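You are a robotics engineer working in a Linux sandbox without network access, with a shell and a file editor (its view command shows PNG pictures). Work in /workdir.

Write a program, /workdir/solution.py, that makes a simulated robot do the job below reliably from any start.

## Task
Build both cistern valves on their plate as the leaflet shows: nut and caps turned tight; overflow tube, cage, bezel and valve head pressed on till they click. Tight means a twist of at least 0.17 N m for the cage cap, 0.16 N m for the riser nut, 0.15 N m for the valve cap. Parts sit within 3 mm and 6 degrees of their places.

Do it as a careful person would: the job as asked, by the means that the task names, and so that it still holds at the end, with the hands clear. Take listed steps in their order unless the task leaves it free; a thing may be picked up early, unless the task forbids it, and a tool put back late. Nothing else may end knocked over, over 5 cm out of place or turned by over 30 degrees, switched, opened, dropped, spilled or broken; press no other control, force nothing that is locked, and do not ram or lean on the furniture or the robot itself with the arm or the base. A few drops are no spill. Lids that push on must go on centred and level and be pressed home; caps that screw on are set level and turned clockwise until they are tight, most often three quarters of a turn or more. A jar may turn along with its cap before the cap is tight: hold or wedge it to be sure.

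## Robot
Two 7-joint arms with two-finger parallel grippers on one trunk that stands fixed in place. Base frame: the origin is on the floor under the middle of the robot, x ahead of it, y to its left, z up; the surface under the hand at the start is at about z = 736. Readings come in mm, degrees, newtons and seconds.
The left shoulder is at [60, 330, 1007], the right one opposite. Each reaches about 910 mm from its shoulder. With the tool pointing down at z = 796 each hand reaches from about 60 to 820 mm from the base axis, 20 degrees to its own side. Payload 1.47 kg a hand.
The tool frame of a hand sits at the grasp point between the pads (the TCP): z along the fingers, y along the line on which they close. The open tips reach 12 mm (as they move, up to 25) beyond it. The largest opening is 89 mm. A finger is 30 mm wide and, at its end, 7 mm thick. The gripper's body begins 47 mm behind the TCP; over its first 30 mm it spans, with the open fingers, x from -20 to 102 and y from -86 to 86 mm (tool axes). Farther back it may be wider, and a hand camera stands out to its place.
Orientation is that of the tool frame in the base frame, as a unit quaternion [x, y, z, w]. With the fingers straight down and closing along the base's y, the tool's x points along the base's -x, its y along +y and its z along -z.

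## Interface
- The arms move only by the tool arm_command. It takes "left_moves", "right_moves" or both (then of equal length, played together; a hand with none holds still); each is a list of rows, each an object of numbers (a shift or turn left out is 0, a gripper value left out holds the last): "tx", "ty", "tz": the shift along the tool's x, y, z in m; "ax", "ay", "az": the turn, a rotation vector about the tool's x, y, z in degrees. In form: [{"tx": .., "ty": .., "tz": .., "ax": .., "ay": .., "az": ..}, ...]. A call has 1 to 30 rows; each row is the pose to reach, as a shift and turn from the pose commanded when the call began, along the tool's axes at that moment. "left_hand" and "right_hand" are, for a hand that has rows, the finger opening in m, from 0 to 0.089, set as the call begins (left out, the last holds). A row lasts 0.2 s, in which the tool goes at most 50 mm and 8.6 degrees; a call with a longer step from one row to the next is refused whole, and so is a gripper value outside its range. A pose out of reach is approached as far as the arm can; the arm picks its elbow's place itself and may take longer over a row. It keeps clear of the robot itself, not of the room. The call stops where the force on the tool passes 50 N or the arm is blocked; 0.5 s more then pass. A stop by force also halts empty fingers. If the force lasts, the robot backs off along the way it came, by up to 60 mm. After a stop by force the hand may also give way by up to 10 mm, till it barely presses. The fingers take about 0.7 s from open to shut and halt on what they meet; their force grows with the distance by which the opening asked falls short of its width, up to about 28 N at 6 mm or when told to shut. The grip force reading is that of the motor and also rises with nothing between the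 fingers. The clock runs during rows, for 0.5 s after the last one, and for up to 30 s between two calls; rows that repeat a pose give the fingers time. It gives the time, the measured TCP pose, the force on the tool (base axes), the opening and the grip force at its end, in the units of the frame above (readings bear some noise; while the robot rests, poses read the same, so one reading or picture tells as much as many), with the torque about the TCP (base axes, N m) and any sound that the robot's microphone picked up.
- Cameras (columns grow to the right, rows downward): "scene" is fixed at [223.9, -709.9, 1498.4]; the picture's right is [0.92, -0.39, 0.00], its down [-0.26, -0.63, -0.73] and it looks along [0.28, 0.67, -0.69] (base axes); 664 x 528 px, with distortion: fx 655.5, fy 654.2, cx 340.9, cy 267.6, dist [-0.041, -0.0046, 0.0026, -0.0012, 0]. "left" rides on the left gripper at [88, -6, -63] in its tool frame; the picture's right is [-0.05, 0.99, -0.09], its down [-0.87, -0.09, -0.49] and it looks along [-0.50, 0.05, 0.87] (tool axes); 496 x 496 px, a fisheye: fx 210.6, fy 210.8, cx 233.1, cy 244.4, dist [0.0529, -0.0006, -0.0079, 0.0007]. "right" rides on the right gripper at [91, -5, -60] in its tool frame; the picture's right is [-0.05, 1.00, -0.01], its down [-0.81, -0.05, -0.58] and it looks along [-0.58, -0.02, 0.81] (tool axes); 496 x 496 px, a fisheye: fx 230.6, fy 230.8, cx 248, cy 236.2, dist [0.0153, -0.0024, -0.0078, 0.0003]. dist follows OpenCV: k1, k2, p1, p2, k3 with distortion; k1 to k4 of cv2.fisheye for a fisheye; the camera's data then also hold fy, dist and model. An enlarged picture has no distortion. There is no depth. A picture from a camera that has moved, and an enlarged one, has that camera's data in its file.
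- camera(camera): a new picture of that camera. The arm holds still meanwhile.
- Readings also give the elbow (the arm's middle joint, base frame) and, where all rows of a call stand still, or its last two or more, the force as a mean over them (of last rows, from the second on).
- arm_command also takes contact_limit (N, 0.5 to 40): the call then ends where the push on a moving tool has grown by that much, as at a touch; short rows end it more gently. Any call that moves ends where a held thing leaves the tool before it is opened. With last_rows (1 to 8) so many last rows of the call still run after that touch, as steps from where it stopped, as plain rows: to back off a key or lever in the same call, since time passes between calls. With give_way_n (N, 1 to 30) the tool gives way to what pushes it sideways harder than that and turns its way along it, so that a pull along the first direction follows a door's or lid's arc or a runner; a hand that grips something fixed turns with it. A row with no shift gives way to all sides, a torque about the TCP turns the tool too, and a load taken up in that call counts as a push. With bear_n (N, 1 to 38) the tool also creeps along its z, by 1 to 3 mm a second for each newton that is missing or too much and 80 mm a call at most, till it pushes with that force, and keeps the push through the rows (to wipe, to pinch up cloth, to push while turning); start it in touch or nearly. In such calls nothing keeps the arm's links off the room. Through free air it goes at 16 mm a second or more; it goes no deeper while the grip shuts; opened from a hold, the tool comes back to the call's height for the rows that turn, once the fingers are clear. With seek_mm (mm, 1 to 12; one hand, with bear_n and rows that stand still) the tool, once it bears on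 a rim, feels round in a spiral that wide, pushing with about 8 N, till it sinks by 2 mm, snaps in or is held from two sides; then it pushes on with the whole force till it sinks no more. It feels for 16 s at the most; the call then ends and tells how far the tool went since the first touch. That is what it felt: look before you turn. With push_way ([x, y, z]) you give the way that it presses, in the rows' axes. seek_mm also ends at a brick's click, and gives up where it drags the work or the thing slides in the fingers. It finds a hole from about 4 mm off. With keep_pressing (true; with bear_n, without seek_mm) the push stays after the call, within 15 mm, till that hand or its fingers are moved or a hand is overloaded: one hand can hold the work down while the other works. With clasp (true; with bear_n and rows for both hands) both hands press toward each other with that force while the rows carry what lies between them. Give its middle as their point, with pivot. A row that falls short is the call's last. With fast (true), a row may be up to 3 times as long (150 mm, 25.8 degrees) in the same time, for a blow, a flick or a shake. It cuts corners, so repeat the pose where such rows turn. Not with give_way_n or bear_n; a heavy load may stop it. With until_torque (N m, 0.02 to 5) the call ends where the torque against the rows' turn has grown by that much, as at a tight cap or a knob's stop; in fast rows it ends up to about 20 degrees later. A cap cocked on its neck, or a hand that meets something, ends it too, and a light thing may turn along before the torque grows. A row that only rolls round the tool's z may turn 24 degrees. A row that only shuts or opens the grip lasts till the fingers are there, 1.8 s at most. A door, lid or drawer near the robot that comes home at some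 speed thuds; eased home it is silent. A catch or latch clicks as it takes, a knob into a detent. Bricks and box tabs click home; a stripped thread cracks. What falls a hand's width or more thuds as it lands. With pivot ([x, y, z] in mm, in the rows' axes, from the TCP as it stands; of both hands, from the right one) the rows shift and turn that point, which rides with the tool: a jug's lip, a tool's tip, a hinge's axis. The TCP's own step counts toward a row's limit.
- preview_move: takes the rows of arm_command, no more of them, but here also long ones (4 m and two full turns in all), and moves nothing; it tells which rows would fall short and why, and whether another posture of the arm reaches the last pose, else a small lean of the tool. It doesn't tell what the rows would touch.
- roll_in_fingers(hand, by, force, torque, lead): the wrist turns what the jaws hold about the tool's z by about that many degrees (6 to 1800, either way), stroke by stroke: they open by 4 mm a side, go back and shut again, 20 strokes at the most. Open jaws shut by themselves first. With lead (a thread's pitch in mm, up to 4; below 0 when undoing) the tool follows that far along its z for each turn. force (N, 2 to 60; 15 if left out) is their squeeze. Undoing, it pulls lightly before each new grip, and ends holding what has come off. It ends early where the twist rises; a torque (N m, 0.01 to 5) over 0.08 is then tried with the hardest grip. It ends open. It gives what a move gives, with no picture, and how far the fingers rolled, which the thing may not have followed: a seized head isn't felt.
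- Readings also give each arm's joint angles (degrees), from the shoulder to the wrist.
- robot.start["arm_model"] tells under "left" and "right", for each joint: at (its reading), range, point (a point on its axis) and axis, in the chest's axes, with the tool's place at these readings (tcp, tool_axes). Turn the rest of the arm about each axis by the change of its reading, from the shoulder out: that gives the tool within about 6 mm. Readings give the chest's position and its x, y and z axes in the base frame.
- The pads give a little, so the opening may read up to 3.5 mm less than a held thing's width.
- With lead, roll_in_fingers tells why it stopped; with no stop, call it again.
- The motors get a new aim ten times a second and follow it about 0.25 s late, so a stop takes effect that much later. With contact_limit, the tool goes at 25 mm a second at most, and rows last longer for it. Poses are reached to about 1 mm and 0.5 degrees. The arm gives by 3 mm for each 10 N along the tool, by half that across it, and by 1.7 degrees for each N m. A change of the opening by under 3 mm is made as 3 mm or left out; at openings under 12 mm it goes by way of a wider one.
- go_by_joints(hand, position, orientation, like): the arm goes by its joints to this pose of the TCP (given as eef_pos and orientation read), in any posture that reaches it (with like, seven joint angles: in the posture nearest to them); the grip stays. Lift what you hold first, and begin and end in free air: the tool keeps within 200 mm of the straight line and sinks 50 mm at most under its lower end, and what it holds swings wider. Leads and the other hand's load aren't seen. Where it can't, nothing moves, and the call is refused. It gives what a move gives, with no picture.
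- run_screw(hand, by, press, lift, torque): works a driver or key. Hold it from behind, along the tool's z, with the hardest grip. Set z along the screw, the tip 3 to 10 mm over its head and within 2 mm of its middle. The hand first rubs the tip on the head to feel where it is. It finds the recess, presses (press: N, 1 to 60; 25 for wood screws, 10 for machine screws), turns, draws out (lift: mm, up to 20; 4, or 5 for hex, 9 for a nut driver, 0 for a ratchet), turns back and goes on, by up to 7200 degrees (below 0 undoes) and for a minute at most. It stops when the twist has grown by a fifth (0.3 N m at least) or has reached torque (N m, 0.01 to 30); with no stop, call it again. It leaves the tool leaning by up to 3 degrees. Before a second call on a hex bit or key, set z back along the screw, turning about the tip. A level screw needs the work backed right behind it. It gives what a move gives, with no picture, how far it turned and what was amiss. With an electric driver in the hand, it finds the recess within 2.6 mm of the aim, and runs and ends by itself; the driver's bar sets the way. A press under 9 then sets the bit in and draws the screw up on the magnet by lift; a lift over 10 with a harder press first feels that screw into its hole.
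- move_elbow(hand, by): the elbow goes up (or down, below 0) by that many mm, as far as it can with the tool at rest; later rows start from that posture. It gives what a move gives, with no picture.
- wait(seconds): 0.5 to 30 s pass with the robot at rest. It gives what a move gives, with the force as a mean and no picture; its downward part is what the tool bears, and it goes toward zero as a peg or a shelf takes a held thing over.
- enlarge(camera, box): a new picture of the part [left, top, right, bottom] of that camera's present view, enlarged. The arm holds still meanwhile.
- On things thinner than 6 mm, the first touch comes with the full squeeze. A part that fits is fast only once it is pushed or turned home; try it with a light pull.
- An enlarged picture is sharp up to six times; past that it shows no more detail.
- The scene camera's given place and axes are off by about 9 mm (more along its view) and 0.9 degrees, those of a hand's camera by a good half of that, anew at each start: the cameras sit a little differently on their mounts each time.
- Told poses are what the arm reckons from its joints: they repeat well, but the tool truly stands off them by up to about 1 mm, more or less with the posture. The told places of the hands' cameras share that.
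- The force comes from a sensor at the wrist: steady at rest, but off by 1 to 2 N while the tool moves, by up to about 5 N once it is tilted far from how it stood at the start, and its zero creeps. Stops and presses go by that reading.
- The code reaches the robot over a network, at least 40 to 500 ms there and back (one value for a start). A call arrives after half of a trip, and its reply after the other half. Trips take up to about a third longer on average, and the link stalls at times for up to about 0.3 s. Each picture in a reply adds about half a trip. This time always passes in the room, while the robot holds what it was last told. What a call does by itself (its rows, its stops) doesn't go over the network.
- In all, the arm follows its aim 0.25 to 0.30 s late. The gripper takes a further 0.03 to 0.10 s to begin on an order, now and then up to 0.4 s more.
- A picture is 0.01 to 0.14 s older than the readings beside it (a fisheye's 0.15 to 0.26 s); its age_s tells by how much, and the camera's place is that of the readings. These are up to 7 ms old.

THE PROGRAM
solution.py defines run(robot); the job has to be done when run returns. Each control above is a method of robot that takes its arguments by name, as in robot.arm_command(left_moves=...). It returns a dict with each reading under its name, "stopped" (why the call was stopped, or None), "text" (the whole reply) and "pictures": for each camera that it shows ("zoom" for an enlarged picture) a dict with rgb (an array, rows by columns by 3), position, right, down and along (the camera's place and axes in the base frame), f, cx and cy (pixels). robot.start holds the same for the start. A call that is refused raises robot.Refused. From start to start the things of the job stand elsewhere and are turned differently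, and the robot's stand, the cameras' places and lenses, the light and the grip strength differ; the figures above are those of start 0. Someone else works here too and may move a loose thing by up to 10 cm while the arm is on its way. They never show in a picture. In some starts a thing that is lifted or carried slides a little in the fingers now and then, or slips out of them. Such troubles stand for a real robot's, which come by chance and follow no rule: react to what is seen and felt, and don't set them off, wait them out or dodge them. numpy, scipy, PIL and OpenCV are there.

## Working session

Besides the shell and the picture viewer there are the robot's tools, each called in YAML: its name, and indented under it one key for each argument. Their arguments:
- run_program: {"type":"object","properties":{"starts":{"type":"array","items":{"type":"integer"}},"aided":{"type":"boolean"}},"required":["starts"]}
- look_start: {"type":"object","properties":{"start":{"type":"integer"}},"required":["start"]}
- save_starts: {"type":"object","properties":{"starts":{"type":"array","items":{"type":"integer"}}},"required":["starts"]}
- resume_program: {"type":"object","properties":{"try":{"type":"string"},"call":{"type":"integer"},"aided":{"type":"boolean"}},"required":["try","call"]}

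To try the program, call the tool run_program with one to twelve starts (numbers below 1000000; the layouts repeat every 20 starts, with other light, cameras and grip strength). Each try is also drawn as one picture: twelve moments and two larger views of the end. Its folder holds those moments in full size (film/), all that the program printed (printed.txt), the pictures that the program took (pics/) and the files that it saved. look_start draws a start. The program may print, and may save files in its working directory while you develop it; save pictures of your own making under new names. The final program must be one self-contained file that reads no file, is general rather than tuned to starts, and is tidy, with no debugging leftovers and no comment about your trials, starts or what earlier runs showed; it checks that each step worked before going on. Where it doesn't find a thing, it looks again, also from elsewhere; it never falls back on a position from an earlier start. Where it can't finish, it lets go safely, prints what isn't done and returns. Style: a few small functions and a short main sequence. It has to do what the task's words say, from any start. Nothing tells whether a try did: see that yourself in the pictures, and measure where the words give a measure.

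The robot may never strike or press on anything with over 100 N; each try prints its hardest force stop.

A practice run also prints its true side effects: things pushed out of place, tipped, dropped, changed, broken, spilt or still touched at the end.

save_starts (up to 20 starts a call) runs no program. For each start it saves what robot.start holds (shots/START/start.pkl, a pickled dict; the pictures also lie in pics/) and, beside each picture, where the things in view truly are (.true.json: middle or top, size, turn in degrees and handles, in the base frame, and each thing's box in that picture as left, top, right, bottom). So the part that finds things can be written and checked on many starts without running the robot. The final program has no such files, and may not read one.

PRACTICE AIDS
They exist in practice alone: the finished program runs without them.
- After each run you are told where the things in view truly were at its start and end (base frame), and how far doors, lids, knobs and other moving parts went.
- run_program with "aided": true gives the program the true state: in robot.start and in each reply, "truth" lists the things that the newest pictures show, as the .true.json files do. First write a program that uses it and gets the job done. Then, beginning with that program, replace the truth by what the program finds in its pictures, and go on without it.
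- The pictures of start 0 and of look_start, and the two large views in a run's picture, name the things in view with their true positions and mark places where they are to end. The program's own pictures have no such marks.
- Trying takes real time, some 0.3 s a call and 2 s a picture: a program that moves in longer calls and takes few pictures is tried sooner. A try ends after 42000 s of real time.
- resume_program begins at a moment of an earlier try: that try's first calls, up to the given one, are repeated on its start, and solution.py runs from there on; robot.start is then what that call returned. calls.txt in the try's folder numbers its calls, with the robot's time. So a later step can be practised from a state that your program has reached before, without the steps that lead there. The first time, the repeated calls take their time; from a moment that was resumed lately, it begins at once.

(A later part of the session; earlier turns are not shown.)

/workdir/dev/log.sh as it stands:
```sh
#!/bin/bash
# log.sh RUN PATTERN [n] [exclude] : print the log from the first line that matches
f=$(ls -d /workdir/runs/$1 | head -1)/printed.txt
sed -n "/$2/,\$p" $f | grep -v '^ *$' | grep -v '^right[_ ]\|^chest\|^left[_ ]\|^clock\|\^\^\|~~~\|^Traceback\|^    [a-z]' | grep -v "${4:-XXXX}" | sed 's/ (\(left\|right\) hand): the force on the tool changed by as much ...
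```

```bash
cd /workdir && dev/log.sh 019_start1 '==' 150 'fit\|_hand\|resid\|^ \[\|limit.: 4' | cut -c1-200
```

```text
== half flush float at call 251, 0s
 grip right [667.82 -174.48 771.04] [0. -0. 125.65] w 42.1 14
the half flush float is not where it was
stock 14 level 731.8 scale 0.995 centre button [321. -424. 744.]; float spacer [528. -521. 740.]; float stop [662. -91. 738.]; diaphragm [607. -86. 739.]; fill float [423. 132. 752.]; cage cap [385. 3
 grip right [613.98 -129.53 771.07] [-0. -0. 60.11] w 42.1 14
 held [0.12 0.15 39.68] [0.38 -0.04]
 held [-0.14 -0.01 39.59] [0.21 -0.04]
 #286 429s arm_ r {'cl': 3} 22 [512.0, 20.3, 846.6] F [0.0, 0.1, -0.9] M [-0.01, -0.02, 0.0] w 42.0 28.2 
 #287 433s arm_ r {'cl': 3} 18 [512.0, 20.3, 822.2] F [0.2, 0.1, 0.1] M [-0.01, 0.0, 0.0] w 42.0 28.1 stop 15
 press #290 [4. 816.93] 822.1:4(1) 822.1:7(2) 822.1:0(0) drift [-0.1 0.1]
 put_on [0.14 0.93 1.85] low -4.0 rise 77.0
 after 0.73 col 0.7 [-0.36 0.58 1.03] level 40.1
== riser nut at call 293, 438s
 grip left [534.13 327.13 770.99] [-0. 0. 140.35] w 38.9 14
 held [-6.56 0.04 41.99] [-0.47 -0.07]
 held [-6.83 -0.22 41.94] [0.41 0.33]
 #311 476s arm_ l {'cl': 3} 22 [510.4, -110.5, 877.2] F [-0.5, -0.5, -0.5] M [0.08, -0.08, 0.0] w 39.1 28.1 stop 15
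 press #314 [4. 812.09] 877.1:3(1) 877.1:5(0) 877.1:0(0) drift [0. -0.1]
 put_on [1.85 -0.84 83.34] low 19.0 rise 106.0
 after 0.55 col 0.4 [-0.2 0.19 82.04] level 92.5
== screw at call 317, 481s
 strokes right [25.71 30.64 114.75] 180
 #324 502s arm_ r {'until_torque': 0.15} 3 [513.6, -117.6, 861.2] F [-0.4, 0.3, 0.1] M [-0.02, -0.08, -0.01] w 39.6 28.0 
 0 z -0.7 [-0.1 0.3 0.4] tw 0.00 
 #325 503s arm_ r {'until_torque': 0.15} 3 [511.0, -119.0, 861.4] F [-0.5, 0.1, 0.6] M [0.06, -0.06, -0.05] w 39.6 28.3 
 10 z -0.5 [-0.2 0.1 0.9] tw -0.04 
 #326 504s arm_ r {'until_torque': 0.15} 3 [508.6, -120.2, 861.3] F [0.2, -0.4, 2.6] M [0.04, -0.08, -0.06] w 39.6 28.5 
 20 z -0.6 [0.5 -0.4 2.9] tw -0.05 
 #327 506s arm_ r {'until_torque': 0.15} 3 [505.7, -121.1, 861.3] F [-0.4, -0.1, 0.0] M [0.03, -0.06, -0.05] w 39.6 27.6 
 30 z -0.6 [-0.1 -0.1 0.3] tw -0.04 
 #328 507s arm_ r {'until_torque': 0.15} 3 [503.5, -121.1, 861.0] F [1.0, 0.7, 2.6] M [0.02, -0.13, -0.04] w 39.6 27.6 
 40 z -0.9 [1.3 0.7 2.9] tw -0.01 
 #329 508s arm_ r {'until_torque': 0.15} 3 [500.5, -120.4, 861.2] F [-0.3, -0.1, 0.6] M [0.05, -0.07, -0.05] w 39.6 27.9 
 50 z -0.7 [0. -0.1 0.9] tw -0.04 
 #330 509s arm_ r {'until_torque': 0.15} 3 [498.2, -120.0, 861.0] F [-0.1, -0.2, 2.8] M [0.0, -0.08, -0.05] w 39.6 27.4 
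 60 z -0.9 [0.2 -0.2 3.1] tw -0.04 
 #331 511s arm_ r {'until_torque': 0.15} 3 [495.7, -119.1, 860.9] F [-0.1, -0.1, 0.2] M [0.02, -0.08, -0.06] w 39.6 27.7 
 70 z -1.0 [0.2 -0.1 0.5] tw -0.05 
 #332 512s arm_ r {'until_torque': 0.15} 3 [493.9, -117.4, 861.0] F [-1.0, -0.2, -0.4] M [0.09, -0.13, -0.07] w 39.6 27.3 
 80 z -0.9 [-0.7 -0.2 -0.1] tw -0.07 
 #333 513s arm_ r {'until_torque': 0.15} 3 [492.1, -115.9, 860.5] F [-0.4, -0.1, -0.2] M [0.02, -0.09, -0.03] w 39.6 28.0 
 90 z -1.4 [-0.1 -0.1 0.1] tw -0.02 
 #334 514s arm_ r {'until_torque': 0.15} 3 [490.9, -113.2, 859.4] F [-0.3, 0.1, -0.1] M [0.0, -0.05, -0.04] w 39.6 28.3 
 100 z -2.5 [0. 0.1 0.2] tw -0.03 
 #335 516s arm_ r {'until_torque': 0.15} 3 [489.5, -111.3, 859.4] F [-0.7, -0.3, -0.3] M [0.05, -0.12, -0.03] w 39.6 27.9 
 110 z -2.5 [-0.4 -0.3 0. ] tw -0.02 
 #336 517s arm_ r {'until_torque': 0.15} 3 [487.9, -108.2, 859.1] F [-0.4, 0.0, -0.4] M [0.01, -0.09, -0.02] w 39.6 27.9 
 120 z -2.8 [-0.1 0. -0.1] tw -0.01 
 #337 518s arm_ r {'until_torque': 0.15} 3 [487.8, -106.2, 858.9] F [-0.4, -0.1, -0.3] M [0.02, -0.09, -0.01] w 39.6 28.1 
 130 z -3.0 [-0.1 -0.1 0. ] tw 0.00 
 #338 520s arm_ r {'until_torque': 0.15} 3 [487.5, -103.0, 857.8] F [-0.4, -0.2, -0.3] M [0.03, -0.09, 0.0] w 39.6 27.6 
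 140 z -4.1 [-0.1 -0.2 0. ] tw 0.02 
 #339 521s arm_ r {'until_torque': 0.15} 3 [488.9, -100.4, 858.0] F [-0.4, 0.0, -0.3] M [0.01, -0.07, -0.01] w 39.6 28.2 
 150 z -3.9 [-0.1 0. 0. ] tw 0.00 
 #340 522s arm_ r {'until_torque': 0.15} 3 [489.5, -98.2, 856.9] F [-0.4, 0.2, -0.3] M [0.02, 0.0, -0.02] w 39.6 27.9 
 160 z -5.0 [-0.1 0.2 0. ] tw -0.01 
 #341 524s arm_ r {'until_torque': 0.15} 3 [491.2, -95.4, 857.1] F [-0.4, -0.1, -0.2] M [0.02, -0.07, 0.01] w 39.6 27.7 
 170 z -4.8 [-0.1 -0.1 0.1] tw 0.03 
 #347 535s arm_ r {'until_torque': 0.15} 3 [512.8, -116.9, 857.0] F [-0.3, 0.1, 0.2] M [0.05, -0.07, -0.05] w 24.4 28.1 
 0 z 0.1 [0.2 0. 0.5] tw -0.04 
 #348 536s arm_ r {'until_torque': 0.15} 3 [511.1, -118.9, 856.7] F [0.5, 0.7, 2.4] M [0.06, -0.06, -0.04] w 24.4 27.8 
 10 z -0.2 [1. 0.6 2.7] tw -0.01 
 #349 538s arm_ r {'until_torque': 0.15} 3 [509.1, -120.1, 856.8] F [-0.7, -0.1, 0.7] M [0.05, -0.03, -0.03] w 24.4 27.6 
 20 z -0.1 [-0.2 -0.2 1. ] tw -0.03 
 #350 539s arm_ r {'until_torque': 0.15} 3 [506.1, -120.5, 857.0] F [-0.7, 0.3, 2.2] M [0.14, -0.01, -0.01] w 24.4 28.2 
 30 z 0.1 [-0.2 0.2 2.5] tw -0.01 
 #351 540s arm_ r {'until_torque': 0.15} 3 [503.6, -120.7, 857.0] F [0.2, 0.3, 2.8] M [0.11, 0.04, -0.01] w 24.4 27.6 
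 40 z 0.1 [0.7 0.2 3.1] tw 0.01 
 #352 541s arm_ r {'until_torque': 0.15} 3 [501.0, -120.7, 856.8] F [-0.2, 0.1, 2.3] M [0.09, 0.04, -0.01] w 24.4 28.4 
 50 z -0.1 [0.3 0. 2.6] tw 0.00 
 #353 543s arm_ r {'until_torque': 0.15} 3 [498.7, -120.2, 856.7] F [-0.4, 0.6, 0.1] M [0.12, -0.05, -0.05] w 24.4 27.9 
 60 z -0.2 [0.1 0.5 0.4] tw -0.04 
 #354 544s arm_ r {'until_torque': 0.15} 3 [496.3, -118.8, 856.7] F [-0.4, 0.1, 2.6] M [0.13, -0.04, -0.04] w 24.4 27.5 
 70 z -0.2 [0.1 0. 2.9] tw -0.03 
 #355 545s arm_ r {'until_torque': 0.15} 3 [494.3, -117.2, 856.9] F [-0.5, 0.3, 0.4] M [0.09, -0.11, -0.04] w 24.4 27.9 
 80 z -0.0 [0. 0.2 0.7] tw -0.03 
 #356 547s arm_ r {'until_torque': 0.15} 3 [492.4, -115.3, 856.8] F [0.3, 1.3, 2.1] M [0.27, -0.16, -0.04] w 24.4 28.0 
 90 z -0.1 [0.8 1.2 2.4] tw -0.04 
 #357 548s arm_ r {'until_torque': 0.15} 3 [491.0, -113.1, 857.0] F [-1.2, 0.1, 2.4] M [0.12, -0.08, -0.03] w 24.4 27.7 
 100 z 0.1 [-0.7 0. 2.7] tw -0.03 
 #358 549s arm_ r {'until_torque': 0.15} 3 [489.9, -111.0, 857.1] F [-0.6, 0.8, -0.4] M [0.08, -0.11, -0.05] w 24.4 27.9 
 110 z 0.2 [-0.1 0.7 -0.1] tw -0.05 
 #359 550s arm_ r {'until_torque': 0.15} 3 [488.6, -108.3, 856.7] F [-0.6, 0.0, 2.4] M [0.08, -0.01, 0.01] w 24.4 27.5 
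 120 z -0.2 [-0.1 -0.1 2.7] tw 0.02 
 #360 552s arm_ r {'until_torque': 0.15} 3 [488.0, -105.3, 856.9] F [-0.1, 0.0, 3.1] M [0.08, -0.08, -0.01] w 24.4 27.7 
 130 z -0.0 [0.4 -0.1 3.4] tw 0.00 
 #361 553s arm_ r {'until_torque': 0.15} 3 [488.8, -103.0, 856.8] F [0.2, 0.6, -0.2] M [0.08, -0.09, 0.0] w 24.4 28.0 
 140 z -0.1 [0.7 0.5 0.1] tw 0.00 
 #362 554s arm_ r {'until_torque': 0.15} 3 [489.2, -100.2, 857.0] F [-0.6, 0.0, 2.8] M [0.05, -0.07, 0.0] w 24.4 28.2 
 150 z 0.1 [-0.1 -0.1 3.1] tw 0.02 
 #363 556s arm_ r {'until_torque': 0.15} 3 [490.2, -97.5, 856.7] F [-0.4, 0.7, 2.4] M [0.08, -0.05, -0.02] w 24.4 27.6 
 160 z -0.2 [0.1 0.6 2.7] tw -0.01 
 #364 557s arm_ r {'until_torque': 0.15} 3 [492.0, -95.8, 856.9] F [-0.1, 1.0, 0.6] M [0.07, -0.12, 0.03] w 24.4 27.5 
 170 z -0.0 [0.4 0.9 0.9] tw 0.03 
 #370 569s arm_ r {'until_torque': 0.15} 3 [513.4, -116.7, 856.6] F [0.8, 1.4, -0.4] M [0.14, -0.1, -0.04] w 24.4 27.5 
 0 z 0.2 [1.3 1.4 -0.5] tw 0.01 
 #371 570s arm_ r {'until_torque': 0.15} 3 [511.7, -118.5, 856.4] F [-0.8, 0.6, 2.4] M [0.13, -0.07, -0.03] w 24.4 27.9 
 10 z -0.0 [-0.3 0.6 2.3] tw -0.01 
 #372 571s arm_ r {'until_torque': 0.15} 3 [509.0, -119.6, 856.6] F [0.7, 0.4, 2.5] M [0.19, -0.13, -0.02] w 24.4 27.8 
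 20 z 0.2 [1.2 0.4 2.4] tw 0.02 
 #373 573s arm_ r {'until_torque': 0.15} 3 [506.6, -119.9, 856.4] F [0.5, 0.5, 2.6] M [0.13, -0.15, -0.04] w 24.4 28.0 
 30 z -0.0 [1. 0.5 2.5] tw -0.01 
 #374 574s arm_ r {'until_torque': 0.15} 3 [503.6, -120.5, 856.5] F [0.8, 1.2, 2.4] M [0.17, -0.18, -0.08] w 24.4 28.4 
 40 z 0.1 [1.3 1.2 2.3] tw -0.04 
 #375 575s arm_ r {'until_torque': 0.15} 3 [501.5, -120.1, 856.4] F [-0.4, 0.5, 3.0] M [0.1, -0.11, -0.05] w 24.4 28.1 
 50 z -0.0 [0.1 0.5 2.9] tw -0.03 
 #376 577s arm_ r {'until_torque': 0.15} 3 [498.7, -120.0, 856.9] F [0.2, 0.3, 0.3] M [0.1, -0.1, -0.03] w 24.4 27.8 
 60 z 0.5 [0.7 0.3 0.2] tw -0.00 
 #377 578s arm_ r {'until_torque': 0.15} 3 [496.2, -118.3, 856.5] F [-1.2, 0.7, 3.0] M [0.2, -0.06, -0.01] w 24.4 28.0 
 70 z 0.1 [-0.7 0.7 2.9] tw -0.01 
 #378 579s arm_ r {'until_torque': 0.15} 3 [494.6, -116.8, 856.5] F [-0.4, 0.2, 2.8] M [0.15, -0.13, 0.01] w 24.4 27.9 
 80 z 0.1 [0.1 0.2 2.7] tw 0.03 
 #379 581s arm_ r {'until_torque': 0.15} 3 [492.6, -115.6, 856.6] F [-0.3, 0.9, 2.4] M [0.15, -0.14, -0.01] w 24.4 28.2 
 90 z 0.2 [0.2 0.9 2.3] tw 0.00 
 #380 582s arm_ r {'until_torque': 0.15} 3 [490.9, -113.2, 856.6] F [-2.2, 0.2, 0.8] M [0.04, 0.03, -0.03] w 24.4 28.0 
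 100 z 0.2 [-1.7 0.2 0.7] tw -0.02 
 #381 583s arm_ r {'until_torque': 0.15} 3 [489.7, -110.7, 856.7] F [-1.5, 0.5, 2.1] M [0.15, -0.08, 0.05] w 24.4 27.3 
 110 z 0.3 [-1. 0.5 2. ] tw 0.06 
 #382 584s arm_ r {'until_torque': 0.15} 3 [488.7, -108.7, 856.5] F [-0.4, 1.2, 0.6] M [0.14, -0.13, 0.02] w 24.4 28.0 
 120 z 0.1 [0.1 1.2 0.5] tw 0.03 
 #383 586s arm_ r {'until_torque': 0.15} 3 [488.0, -105.6, 856.3] F [-0.7, 0.5, 2.6] M [0.02, -0.09, 0.0] w 24.4 27.9 
 130 z -0.1 [-0.2 0.5 2.5] tw 0.02 
 #384 587s arm_ r {'until_torque': 0.15} 3 [488.3, -102.9, 856.4] F [-0.4, -0.7, 3.9] M [-0.05, -0.12, 0.01] w 24.4 28.1 
 140 z -0.0 [0.1 -0.7 3.8] tw 0.05 
 #385 588s arm_ r {'until_torque': 0.15} 3 [488.6, -100.4, 856.4] F [0.4, 1.8, 0.0] M [0.21, -0.07, 0.03] w 24.4 27.5 
 150 z -0.0 [0.9 1.8 -0.1] tw 0.03 
 #386 590s arm_ r {'until_torque': 0.15} 3 [490.0, -97.7, 856.3] F [-0.5, 0.9, 2.5] M [0.04, -0.06, 0.0] w 24.4 27.9 
 160 z -0.1 [0. 0.9 2.4] tw 0.02 
 #387 591s arm_ r {'until_torque': 0.15} 3 [492.1, -95.5, 856.4] F [-0.4, -0.1, 3.5] M [0.03, -0.02, 0.0] w 24.4 27.9 
 170 z -0.0 [0.1 -0.1 3.4] tw 0.03 
 #393 602s arm_ r {'until_torque': 0.15} 3 [513.3, -117.1, 856.4] F [-0.5, 0.2, 2.1] M [0.03, 0.01, 0.01] w 24.0 27.9 
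 0 z 0.8 [-0.3 0.1 2.1] tw 0.02 
 #394 604s arm_ r {'until_torque': 0.15} 3 [511.4, -118.3, 856.1] F [-0.2, 0.7, 2.8] M [0.09, 0.01, -0.02] w 24.0 27.7 
 10 z 0.5 [0. 0.6 2.8] tw -0.01 
 #395 605s arm_ r {'until_torque': 0.15} 3 [508.3, -119.5, 856.2] F [-0.3, 0.6, 2.5] M [0.08, -0.1, -0.08] w 24.0 28.2 
 20 z 0.6 [-0.1 0.5 2.5] tw -0.07 
 #396 606s arm_ r {'until_torque': 0.15} 3 [506.2, -120.0, 856.0] F [0.2, 0.6, 2.7] M [0.09, -0.06, -0.03] w 24.0 27.5 
 30 z 0.4 [0.4 0.5 2.7] tw -0.01 
 #397 608s arm_ r {'until_torque': 0.15} 3 [503.5, -120.1, 856.0] F [-0.3, -0.1, 3.1] M [0.13, -0.06, -0.07] w 24.0 27.7 
 40 z 0.4 [-0.1 -0.2 3.1] tw -0.06 
 #398 609s arm_ r {'until_torque': 0.15} 3 [501.1, -119.7, 856.3] F [-0.7, 1.0, 2.1] M [0.24, -0.06, -0.04] w 24.0 28.0 
 50 z 0.7 [-0.5 0.9 2.1] tw -0.04 
 #399 610s arm_ r {'until_torque': 0.15} 3 [498.7, -119.3, 856.0] F [-0.1, 0.7, 0.8] M [0.09, -0.06, -0.04] w 24.0 28.0 
 60 z 0.4 [0.1 0.6 0.8] tw -0.03 
 #400 612s arm_ r {'until_torque': 0.15} 3 [496.2, -118.0, 856.2] F [-1.0, 0.0, 1.9] M [0.13, -0.03, -0.05] w 24.0 28.2 
 70 z 0.6 [-0.8 -0.1 1.9] tw -0.05 
 #401 613s arm_ r {'until_torque': 0.15} 3 [494.1, -116.6, 856.2] F [-0.4, 1.6, 0.7] M [0.2, -0.04, -0.03] w 24.0 27.8 
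 80 z 0.6 [-0.2 1.5 0.7] tw -0.04 
 #402 614s arm_ r {'until_torque': 0.15} 3 [492.3, -114.1, 856.3] F [-0.2, 0.8, 2.4] M [0.2, -0.19, -0.06] w 24.0 27.9 
 90 z 0.7 [0. 0.7 2.4] tw -0.06 
```

```bash
cd /workdir && wc -l src/*.py && cat src/1_parts.py src/2_vision.py
```

```text
  278 src/1_parts.py
  152 src/2_vision.py
  216 src/3_arm.py
  115 src/4_survey.py
  133 src/5_work.py
  160 src/6_hands.py
  121 src/7_fit.py
 1175 total
"""Builds the fill valve and the flush valve on their plate, in the leaflet's order.

Every part is a body of revolution. It is found, and later measured in the hand, by fitting its
outline to the edges in the hand cameras' pictures. Units: mm, degrees, newtons, base frame.
"""
import itertools
from dataclasses import dataclass, replace

import cv2
import numpy as np
from scipy import ndimage
from scipy.optimize import least_squares
from scipy.spatial import ConvexHull, cKDTree
from scipy.spatial.transform import Rotation

UP = np.array([0, 0, 1.0])
FLAT = np.array([1, 1, 0.0])


class Trouble(Exception):
    """A step did not go as it should."""


# ---------------------------------------------------------------- geometry

def norm(v):
    return np.linalg.norm(v, axis=-1)


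def unit(v):
    return v / np.maximum(norm(v), 1e-9)[..., None]


def turn(vector):
    return Rotation.from_rotvec(vector, degrees=True).as_matrix()


def turn_vector(matrix):
    return Rotation.from_matrix(matrix).as_rotvec(degrees=True)


def swing(a, b):
    """The shortest turn from direction a to direction b, as a vector."""
    axis = np.cross(a, b)
    return unit(axis) * np.degrees(np.arctan2(norm(axis), a @ b))


def heading(angle):
    return np.array([np.cos(np.radians(angle)), np.sin(np.radians(angle)), 0])


def bearing(v):
    return np.degrees(np.arctan2(v[1], v[0]))


def wrap(angle, period=360):
    return (angle + period / 2) % period - period / 2


def frame(z, x):
    y = unit(np.cross(z, x))
    return np.array([np.cross(y, unit(z)), y, unit(z)]).T


def grid(xs, ys, zs):
    return np.stack(np.meshgrid(xs, ys, zs, indexing="ij"), -1).reshape(-1, 3)


# ---------------------------------------------------------------- the parts

class Shape:
    """A body of revolution, from closed sections of (radius, height[, chamfer]) corners."""

    def __init__(self, *sections):
        loops = []
        for section in sections:
            points = np.array([corner[:2] for corner in section], float)
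            loop = []
            for a, b, c, corner in zip(np.roll(points, 1, 0), points, np.roll(points, -1, 0), section):
                loop += [b + corner[2] * unit(end - b) for end in (a, c)] if corner[2:] else [b]
            loops.append(np.array(loop))
        self.corner = np.vstack(loops)
        self.side = np.vstack([np.roll(loop, -1, 0) - loop for loop in loops])
        self.normal = unit(self.side)[:, ::-1] * [1, -1]
        self.last_normal = unit(np.vstack([loop - np.roll(loop, 1, 0) for loop in loops]))[:, ::-1] * [1, -1]
        self.radius, self.height = self.corner.max(0)
        self.skin = np.array([r * heading(angle) + z * UP
                              for r, z in self.along_sides(np.ceil(norm(self.side) / 6))[1]
                              for angle in np.linspace(0, 360, int(r) + 2)[1:]])

    def along_sides(self, counts):
        counts = counts.astype(int)
        side = np.repeat(np.arange(len(counts)), counts)
        share = np.concatenate([(np.arange(n) + 0.5) / max(n, 1) for n in counts])
        return side, self.corner[side] + share[:, None] * self.side[side]

    def radius_between(self, low, high):
        ends = np.sort([self.corner[:, 1], self.corner[:, 1] + self.side[:, 1]], 0)
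        return self.corner[(ends[1] > low) & (ends[0] < high), 0].max()

    def hides(self, points, eye):
        """Which lines of sight from the points to the eye pass through the shape."""
        ray, start = unit(eye - points)[:, None], points[:, None]
        (r0, z0), (dr, dz) = self.corner.T, self.side.T
        dz = np.where(abs(dz) < 0.01, 0.01, dz)
        r, dr = r0 + dr / dz * (start[..., 2] - z0), dr / dz * ray[..., 2]
        a = (ray * ray) @ FLAT - dr * dr + 1e-12
        b = (ray * start) @ FLAT - r * dr
        square = b * b - a * ((start * start) @ FLAT - r * r)
        way = (np.sqrt(abs(square)) * np.array([1, -1])[:, None, None] - b) / a
        share = (start[..., 2] + way * ray[..., 2] - z0) / dz
        return ((square > 0) & (way > 0.3) & (share > 0) & (share < 1)).any((0, 2))

    def outline(self, distance, height, count):
        """Points and tangents of the edges seen from (distance, 0, height), and which are contours."""
        angle = np.arange(count) * 2 * np.pi / count
        cos, sin = np.cos(angle), np.sin(angle)
        r, z = self.corner.T[..., None]
        one, other = [n[:, :1] * (distance * cos - r) + n[:, 1:] * (height - z) > 0
                      for n in (self.normal, self.last_normal)]
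        i, j = np.nonzero((one | other) & (r > 0))
        edges = [np.c_[r[i, 0] * cos[j], r[i, 0] * sin[j], z[i, 0], -sin[j], cos[j], 0 * j, (one ^ other)[i, j]]]
        i, at = self.along_sides(np.where(self.normal[:, 0] > 0.3, norm(self.side) * count / 120, 0))
        (r, z), (dr, dz) = at.T, unit(self.side[i]).T
        cos = (r + dr / dz * (height - z)) / max(distance, 1e-6)
        for sin in np.sqrt(abs(1 - cos * cos)) * [[1], [-1]]:
            edges.append(np.c_[r * cos, r * sin, z, dr * cos, dr * sin, dz, r > 0][abs(cos) < 1])
        edges = np.vstack(edges)
        edges = edges[~self.hides(edges[:, :3], np.array([distance, 0, height]))]
        return edges[:, :3], edges[:, 3:6], edges[:, 6] > 0


def ring(inner, outer, height, chamfer=0.8):
    return Shape([(inner, 0, chamfer), (outer, 0, chamfer), (outer, height), (inner, height)])


SHAPES = {
    "seat": Shape([(30, 6), (30, 0), (35.7, 0), (35.7, 8), (32.55, 8), (32.55, 16.15, 1.3), (28.5, 16.15, 1.8),
                   (28.5, 6.15), (19.3, 6.15)]),
    "outlet": Shape([(0, 6), (19.3, 6.15), (0, 6.15)]),
    "inlet": Shape([(0, 0), (15.2, 0), (15.2, 18.1), (8.7, 18.1), (8.7, 56.6), (6.5, 56.6), (6.5, 18), (0, 18)]),
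    "cone washer": Shape([(9.25, 0, 0.6), (14.4, 0), (14.4, 5.5), (13.15, 7.55), (9.25, 7.55)]),
    "outlet seal": Shape([(11.1, 0), (27.75, 0, 1.2), (27.75, 3.7), (14.25, 3.7), (14.25, 17.1), (11.1, 17.1, 0.85)]),
    "grit filter": Shape([(0, 0), (5.55, 0, 0.9), (5.55, 11.4), (8.05, 11.4, 0.5), (8.05, 20.8), (6.5, 20.8),
                          (0, 20.8)]),
    "overflow tube": Shape([(7, 0), (10.55, 0, 0.7), (10.55, 11.8), (13.5, 11.8), (13.5, 23), (18.3, 23, 0.4),
                            (18.3, 26.5), (13.5, 26.5), (13.5, 103.9, 1), (11.5, 103.9), (11.5, 14), (7, 14)]),
    "riser pipe": Shape([(9.15, 0, 0.85), (14.8, 0), (14.8, 3.15), (12.3, 3.15), (12.3, 90, 0.75), (9.15, 90)]),
    "half flush float": ring(14, 21.15, 25),
    "riser nut": Shape([(15.75, 0, 0.8), (19.55, 0), (19.55, 22.7, 0.9), (12.8, 22.7), (12.8, 19.6), (15.75, 19.6)]),
    "float spacer": ring(14, 17.3, 17.1),
    "float stop": ring(13.05, 16.5, 13.3),
    "full flush float": ring(14, 21.15, 17.1),
    "fill float": ring(13, 25.95, 40, 1.45),
    "valve cage": Shape([(33.1, 0, 0.8), (35.9, 0), (35.9, 11.5), (33.1, 11.5)],
                        [(22.6, 37.5), (25, 37.5), (25, 99), (20.75, 106.5), (20.75, 117.4, 0.5), (18.1, 117.4),
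                         (18.1, 104), (22.6, 98)]),
    "valve head": Shape([(12.7, 0, 0.85), (15.85, 0), (15.85, 12.6), (18.2, 14.6), (18.2, 28.8, 0.7),
                         (14.9, 28.8, 0.8), (14.9, 17.2), (0, 17.2), (0, 13.2), (12.7, 13.2)]),
    "cage cap": Shape([(21.5, 0, 0.9), (24.95, 0), (24.95, 14.5), (13.4, 14.5), (13.4, 23.9, 0.55), (7.75, 23.9),
                       (7.75, 11.1), (21.5, 11.1)]),
    "diaphragm": Shape([(0, 0), (14.45, 0, 1.2), (14.45, 4), (6.15, 4), (6.15, 15.2), (0, 15.2)]),
    "button bezel": Shape([(14.7, 0), (17.35, 0), (17.35, 9.3), (23.05, 11.5), (23.05, 26.4), (23.75, 26.4),
                           (23.75, 28.7), (20.5, 28.7), (20.5, 12.5), (0, 12.5), (0, 9.5), (14.7, 9.5)]),
    "valve cap": Shape([(18.75, 0, 0.8), (21.95, 0), (21.95, 17.1), (0, 17.1), (0, 14.5), (18.75, 14.5)]),
    "ring button": ring(11.15, 19.2, 22.8),
    "centre button": Shape([(0, 0), (10.55, 0, 0.8), (10.55, 26.3, 1.3), (0, 26.3)]),
}
TINTS = {  # log red/green and log blue/green against the plate; the other parts are white, grey or black
    "outlet seal": (0.9, -0.15), "grit filter": (-0.27, -0.33), "half flush float": (-0.17, 0.33),
    "float spacer": (0.3, -1.15), "float stop": (0.6, -0.6), "full flush float": (-0.34, -0.5),
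    "fill float": (-0.43, -0.07), "diaphragm": (0.9, -0.2), "valve cap": (-0.44, 0.48), "ring button": (0.17, -0.16),
}
RUBBER = {"cone washer": 4.3, "outlet seal": 8, "diaphragm": 4}  # by how much the fingers squeeze them
CAGE_REST = (45.5, 5)  # where the lying cage bears at its wide end (radius, height)


@dataclass(frozen=True)
class Step:
    """One part's turn in the leaflet."""
    name: str
    post: str  # what it is centred on
    level: float  # its lower face above the plate, once home
    hold: float  # how far below its top the fingertips reach
    push: float = 4  # N that it may take to go home
    clicks: bool = False
    torque: float = 0  # N m, if it screws on


LEAFLET = [
    Step("cone washer", "inlet", 19, 6),
    Step("outlet seal", "outlet", 7.3, 12.5, 22),
    Step("grit filter", "inlet", 45.6, 7.5),
    Step("overflow tube", "outlet seal", 12.6, 30, 42, clicks=True),
    Step("riser pipe", "inlet", 26.6, 30),
    Step("half flush float", "overflow tube", 39.1, 9),
    Step("riser nut", "riser pipe", 10.1, 7, torque=0.16),
    Step("float spacer", "overflow tube", 64.1, 13),
    Step("float stop", "riser pipe", 32.8, 6),
    Step("full flush float", "overflow tube", 81.2, 13),
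    Step("fill float", "riser pipe", 46.1, 25),
    Step("valve cage", "seat", 8, 45, 42, clicks=True),
    Step("valve head", "riser pipe", 103.4, 16, 42, clicks=True),
    Step("cage cap", "valve cage", 114.3, 21, torque=0.17),
    Step("diaphragm", "valve head", 120.6, 5.5),
    Step("button bezel", "cage cap", 128.8, 16, 42, clicks=True),
    Step("valve cap", "valve head", 121.3, 14, torque=0.15),
    Step("ring button", "button bezel", 141.3, 6),
    Step("centre button", "ring button", 141.3, 6),
]


@dataclass(frozen=True)
class Body:
    """A part at a place: the middle of its lower face, the way to its top, and the kit's size."""
    name: str
    foot: np.ndarray
    axis: np.ndarray
    scale: float
    squash: tuple = (0, 0, 0)  # which way, and by what share, the fingers flatten it

    @property
    def shape(self):
        return SHAPES[self.name]

    @property
    def height(self):
        return self.shape.height * self.scale

    @property
    def radius(self):
        return self.shape.radius * self.scale

    @property
    def middle(self):
        return self.foot + self.axis * self.height / 2

    @property
    def top(self):
        return self.foot + self.axis * self.height

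    @property
    def upright(self):
        return self.axis[2] > 0.9

    @property
    def axes(self):
        return frame(self.axis, np.array([0.7, 0.3, 0.65]))

    @property
    def skin(self):
        return self.foot + self.scale * self.shape.skin @ self.axes.T

    def moved(self, shift, rotation=np.eye(3)):
        return replace(self, foot=rotation @ self.foot + shift, axis=rotation @ self.axis, squash=rotation @ self.squash)

    def hides(self, points, eye):
        own = self.axes / self.scale
        return self.shape.hides((points - self.foot) @ own, (eye - self.foot) @ own)

    def outline(self, eye, count):
        axes = frame(self.axis, eye - self.foot + 1e-6)
        distance, _, height = (eye - self.foot) @ axes / self.scale
        points, tangents, contour = self.shape.outline(distance, height, count)
        axes = axes - np.outer(self.squash, unit(np.array(self.squash)) @ axes)
        return self.foot + self.scale * points @ axes.T, tangents @ axes.T, contour


def lying(name, scale, angle):
    """The part at rest on its side, with its middle over the origin and its top toward the angle."""
    shape = SHAPES[name]
    corners = np.vstack([shape.corner, CAGE_REST]) if name == "valve cage" else shape.corner
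    faces = ConvexHull(corners).equations
    faces = faces[faces[:, 0] > 0.5]
    rises = -faces[:, 1] * shape.height / 2 - faces[:, 2]
    across, along, _ = faces[rises.argmin()]
    axis = across * heading(angle) - along * UP
    return Body(name, scale * (rises.min() * UP - axis * shape.height / 2), axis, scale)


# ---------------------------------------------------------------- seeing

PIXEL = 0.6  # mm a pixel at which outlines are searched for


@dataclass(eq=False)
class View:
    """A pinhole picture, with the camera's place and what rides in front of it: the hand and its load."""
    image: np.ndarray
    eye: np.ndarray
    axes: np.ndarray
    focal: float
    centre: np.ndarray
    riders: list
    white: np.ndarray
    directions: np.ndarray = None

    def project(self, points):
        local = (points - self.eye) @ self.axes
        return local[..., :2] / local[..., 2:] * self.focal + self.centre

    def sample(self, image, points, outside=np.nan):
        return cv2.remap(image, self.project(points).astype("f"), None, cv2.INTER_LINEAR, borderValue=(outside,) * 3)

    def edge_map(self, near):
        """For each pixel, how clear an edge is and which way it runs (as a doubled angle)."""
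        if self.directions is None:
            size = max(1, PIXEL * self.focal / ((near - self.eye) @ self.axes[:, 2]))
            image = cv2.GaussianBlur(self.image, (0, 0), 0.6 * size)
            slope = (cv2.Sobel(image, -1, 1, 0) + 1j * cv2.Sobel(image, -1, 0, 1)) * np.float32(size / 8)
            square = np.nan_to_num((slope ** 2).sum(2) * (image.mean(2) + 25) ** -2)
            square /= abs(square) + 0.03 ** 2
            self.directions = cv2.GaussianBlur(np.dstack([square.real, square.imag]), (0, 0), size)
        return self.directions

    def shows(self, points, others=()):
        shown = (self.sample(self.image, points[None])[0, :, 0] >= 0) & ((points - self.eye) @ self.axes[:, 2] > 0)
        for thing in (*self.riders, *others):
            shown[shown] = ~thing.hides(points[shown], self.eye)
        return shown

    def outline(self, body, others=(), count=48):
        """The body's edge points that this view can show, their tangents and weights."""
        points, tangents, contour = body.outline(self.eye, count)
        shown = self.shows(points, others)
        return points[shown], tangents[shown], np.where(contour[shown], 1, 0.25)

    def edges(self, points, tangents, span):
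        """The way across the outline at each point, how far off the nearest edge is, and how clear."""
        across = unit(np.cross(points - self.eye, tangents))
        step = max(span / 8, 0.6 * np.median((points - self.eye) @ self.axes[:, 2]) / self.focal)
        offsets = np.arange(-9, 10) * step
        line = points[:, None] + offsets[:, None] * across[:, None]
        values = sum(self.sample(self.image, line + k * tangents[:, None]) for k in (-0.6, 0, 0.6)) / 3
        change = np.nan_to_num(norm(values[:, 2:] - values[:, :-2]) / (values.mean((1, 2))[:, None] + 25))
        a, b, c = change[:, :-2], change[:, 1:-1], change[:, 2:]
        peaks = b * (b >= np.maximum(a, c))
        best = np.arange(len(points)), (peaks * np.exp(-(offsets[2:-2] / span) ** 2)).argmax(1)
        fine = np.clip(0.5 * (c - a) / (2 * b - a - c + 1e-9), -1, 1)
        return across, offsets[2:-2][best[1]] + step * fine[best], np.minimum(peaks[best] / 0.08, 1) ** 2

    def tint(self, points):
        red, green, blue = np.log(np.median(np.nan_to_num(self.sample(self.image, points[None])[0]), 0) + 8)
        return np.array([red - green, blue - green])

    def off_colour(self, body, others=()):
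        """How far the picture's colour is from the body's, in multiples of the usual spread."""
        points, tint = body.skin[self.shows(body.skin, (body, *others))], np.array(TINTS.get(body.name, (0.05, -0.05)))
        return norm(self.tint(points) - self.white - tint) / (0.08 + 0.25 * norm(tint)) if len(points) else 0


def mosaic(views, level):
    """Joins pictures taken from one place into one that looks straight down."""
    eye = views[0].eye
    xs, ys = np.arange(360, -190, -PIXEL), np.arange(330, -330, -PIXEL)
    points = (grid(xs, ys, [level - eye[2]]) + eye).reshape(len(xs), len(ys), 3)
    inset = np.minimum(np.arange(496), np.arange(496)[::-1])
    feather = np.clip(np.minimum.outer(inset, inset) - 1, 0, 25).astype("f")
    image = total = 0
    for view in views:
        weight = view.sample(feather, points, 0)[..., None]
        image, total = image + weight * view.sample(view.image, points, 0), total + weight
    return View(image / np.where(total > 0, total, np.nan), eye, frame(-UP, heading(-90)), (eye[2] - level) / PIXEL,
                np.array([ys[0], xs[0]]) / PIXEL, views[0].riders, views[0].white)


def scan(body, views, shifts, others=()):
    """For each of the body's shifted places, how well the edges there run along its outline."""
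    scores, total = np.zeros(len(shifts)), 10
    for view in views:
        points, tangents, weights = view.outline(body, others, 24)
        if len(points):
            way = (unit(view.project(points + tangents) - view.project(points)) @ [1, 1j]) ** 2
            found = view.sample(view.edge_map(body.middle), points + shifts[:, None], 0)
            scores -= (found[..., 0] * way.real + found[..., 1] * way.imag) @ weights
            total += weights.sum()
    return scores / total


def search(body, views, shifts):
    """The best of the shifted places: (score, body)."""
    scores = scan(body, views, shifts)
    return scores.max(), body.moved(shifts[scores.argmax()])


def fit(body, views, shift, tilt=0, others=()):
    """Draws the outline onto the edges; gives the share of it that then lies on edges, and the body.

    Shift (to the picture's right, ahead, up) and tilt say how far off the first guess may be.
    """
    ways = np.kron(np.eye(2), frame(UP, views[0].axes[:, 0]))
    trust = ways / (np.array([*shift, tilt, tilt, tilt]) + 1e-3) ** 2 @ ways.T
    change, match = np.zeros(6), 0
    for span in (2, 1.4, 1, 0.7, 0.5, 0.5):
        matrix, vector, match, total = trust.copy(), -trust @ change, 0, 10
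        for view in views:
            points, tangents, weights = view.outline(body, others)
            if len(points):
                across, offsets, clear = view.edges(points, tangents, span)
                slopes = np.c_[across, np.radians(np.cross(points - body.middle, across))]
                match, total = match + weights @ (clear * np.exp(-(offsets / 0.5) ** 2)), total + weights.sum()
                weights = 4 * weights * clear / (1 + (3 * offsets / span) ** 2) ** 2
                matrix += slopes.T * weights @ slopes
                vector += slopes.T @ (weights * offsets)
        step = np.linalg.solve(matrix, vector)
        change, match = change + step, match / total
        axis = turn(step[3:6]) @ body.axis
        body = replace(body, foot=body.middle + step[:3] - axis * body.height / 2, axis=axis)
    return match, body


def locate(body, views, shifts, shift, tilt, others=()):
    """Fits the body where it is expected and at the likeliest of the shifted places: (match, body)."""
    scores, fits = scan(body, views, shifts, others), []
    for _ in range(5):
        best = shifts[scores.argmax()]
        scores[norm(shifts - best) < 1.3] = -1
        fits.append(fit(body.moved(best), views, shift, tilt, others))
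    near, far = fit(body, views, shift, tilt, others), max(fits, key=first)
    return far if far[0] > near[0] + 0.05 else near


def around(reach, rise=0, step=1.0):
    """Shifts to all sides, and up and down."""
    ways = [step * np.arange(-(limit // step), limit // step + 1) for limit in (reach, reach, rise)]
    return grid(*ways)


def first(pair):
    return pair[0]
```

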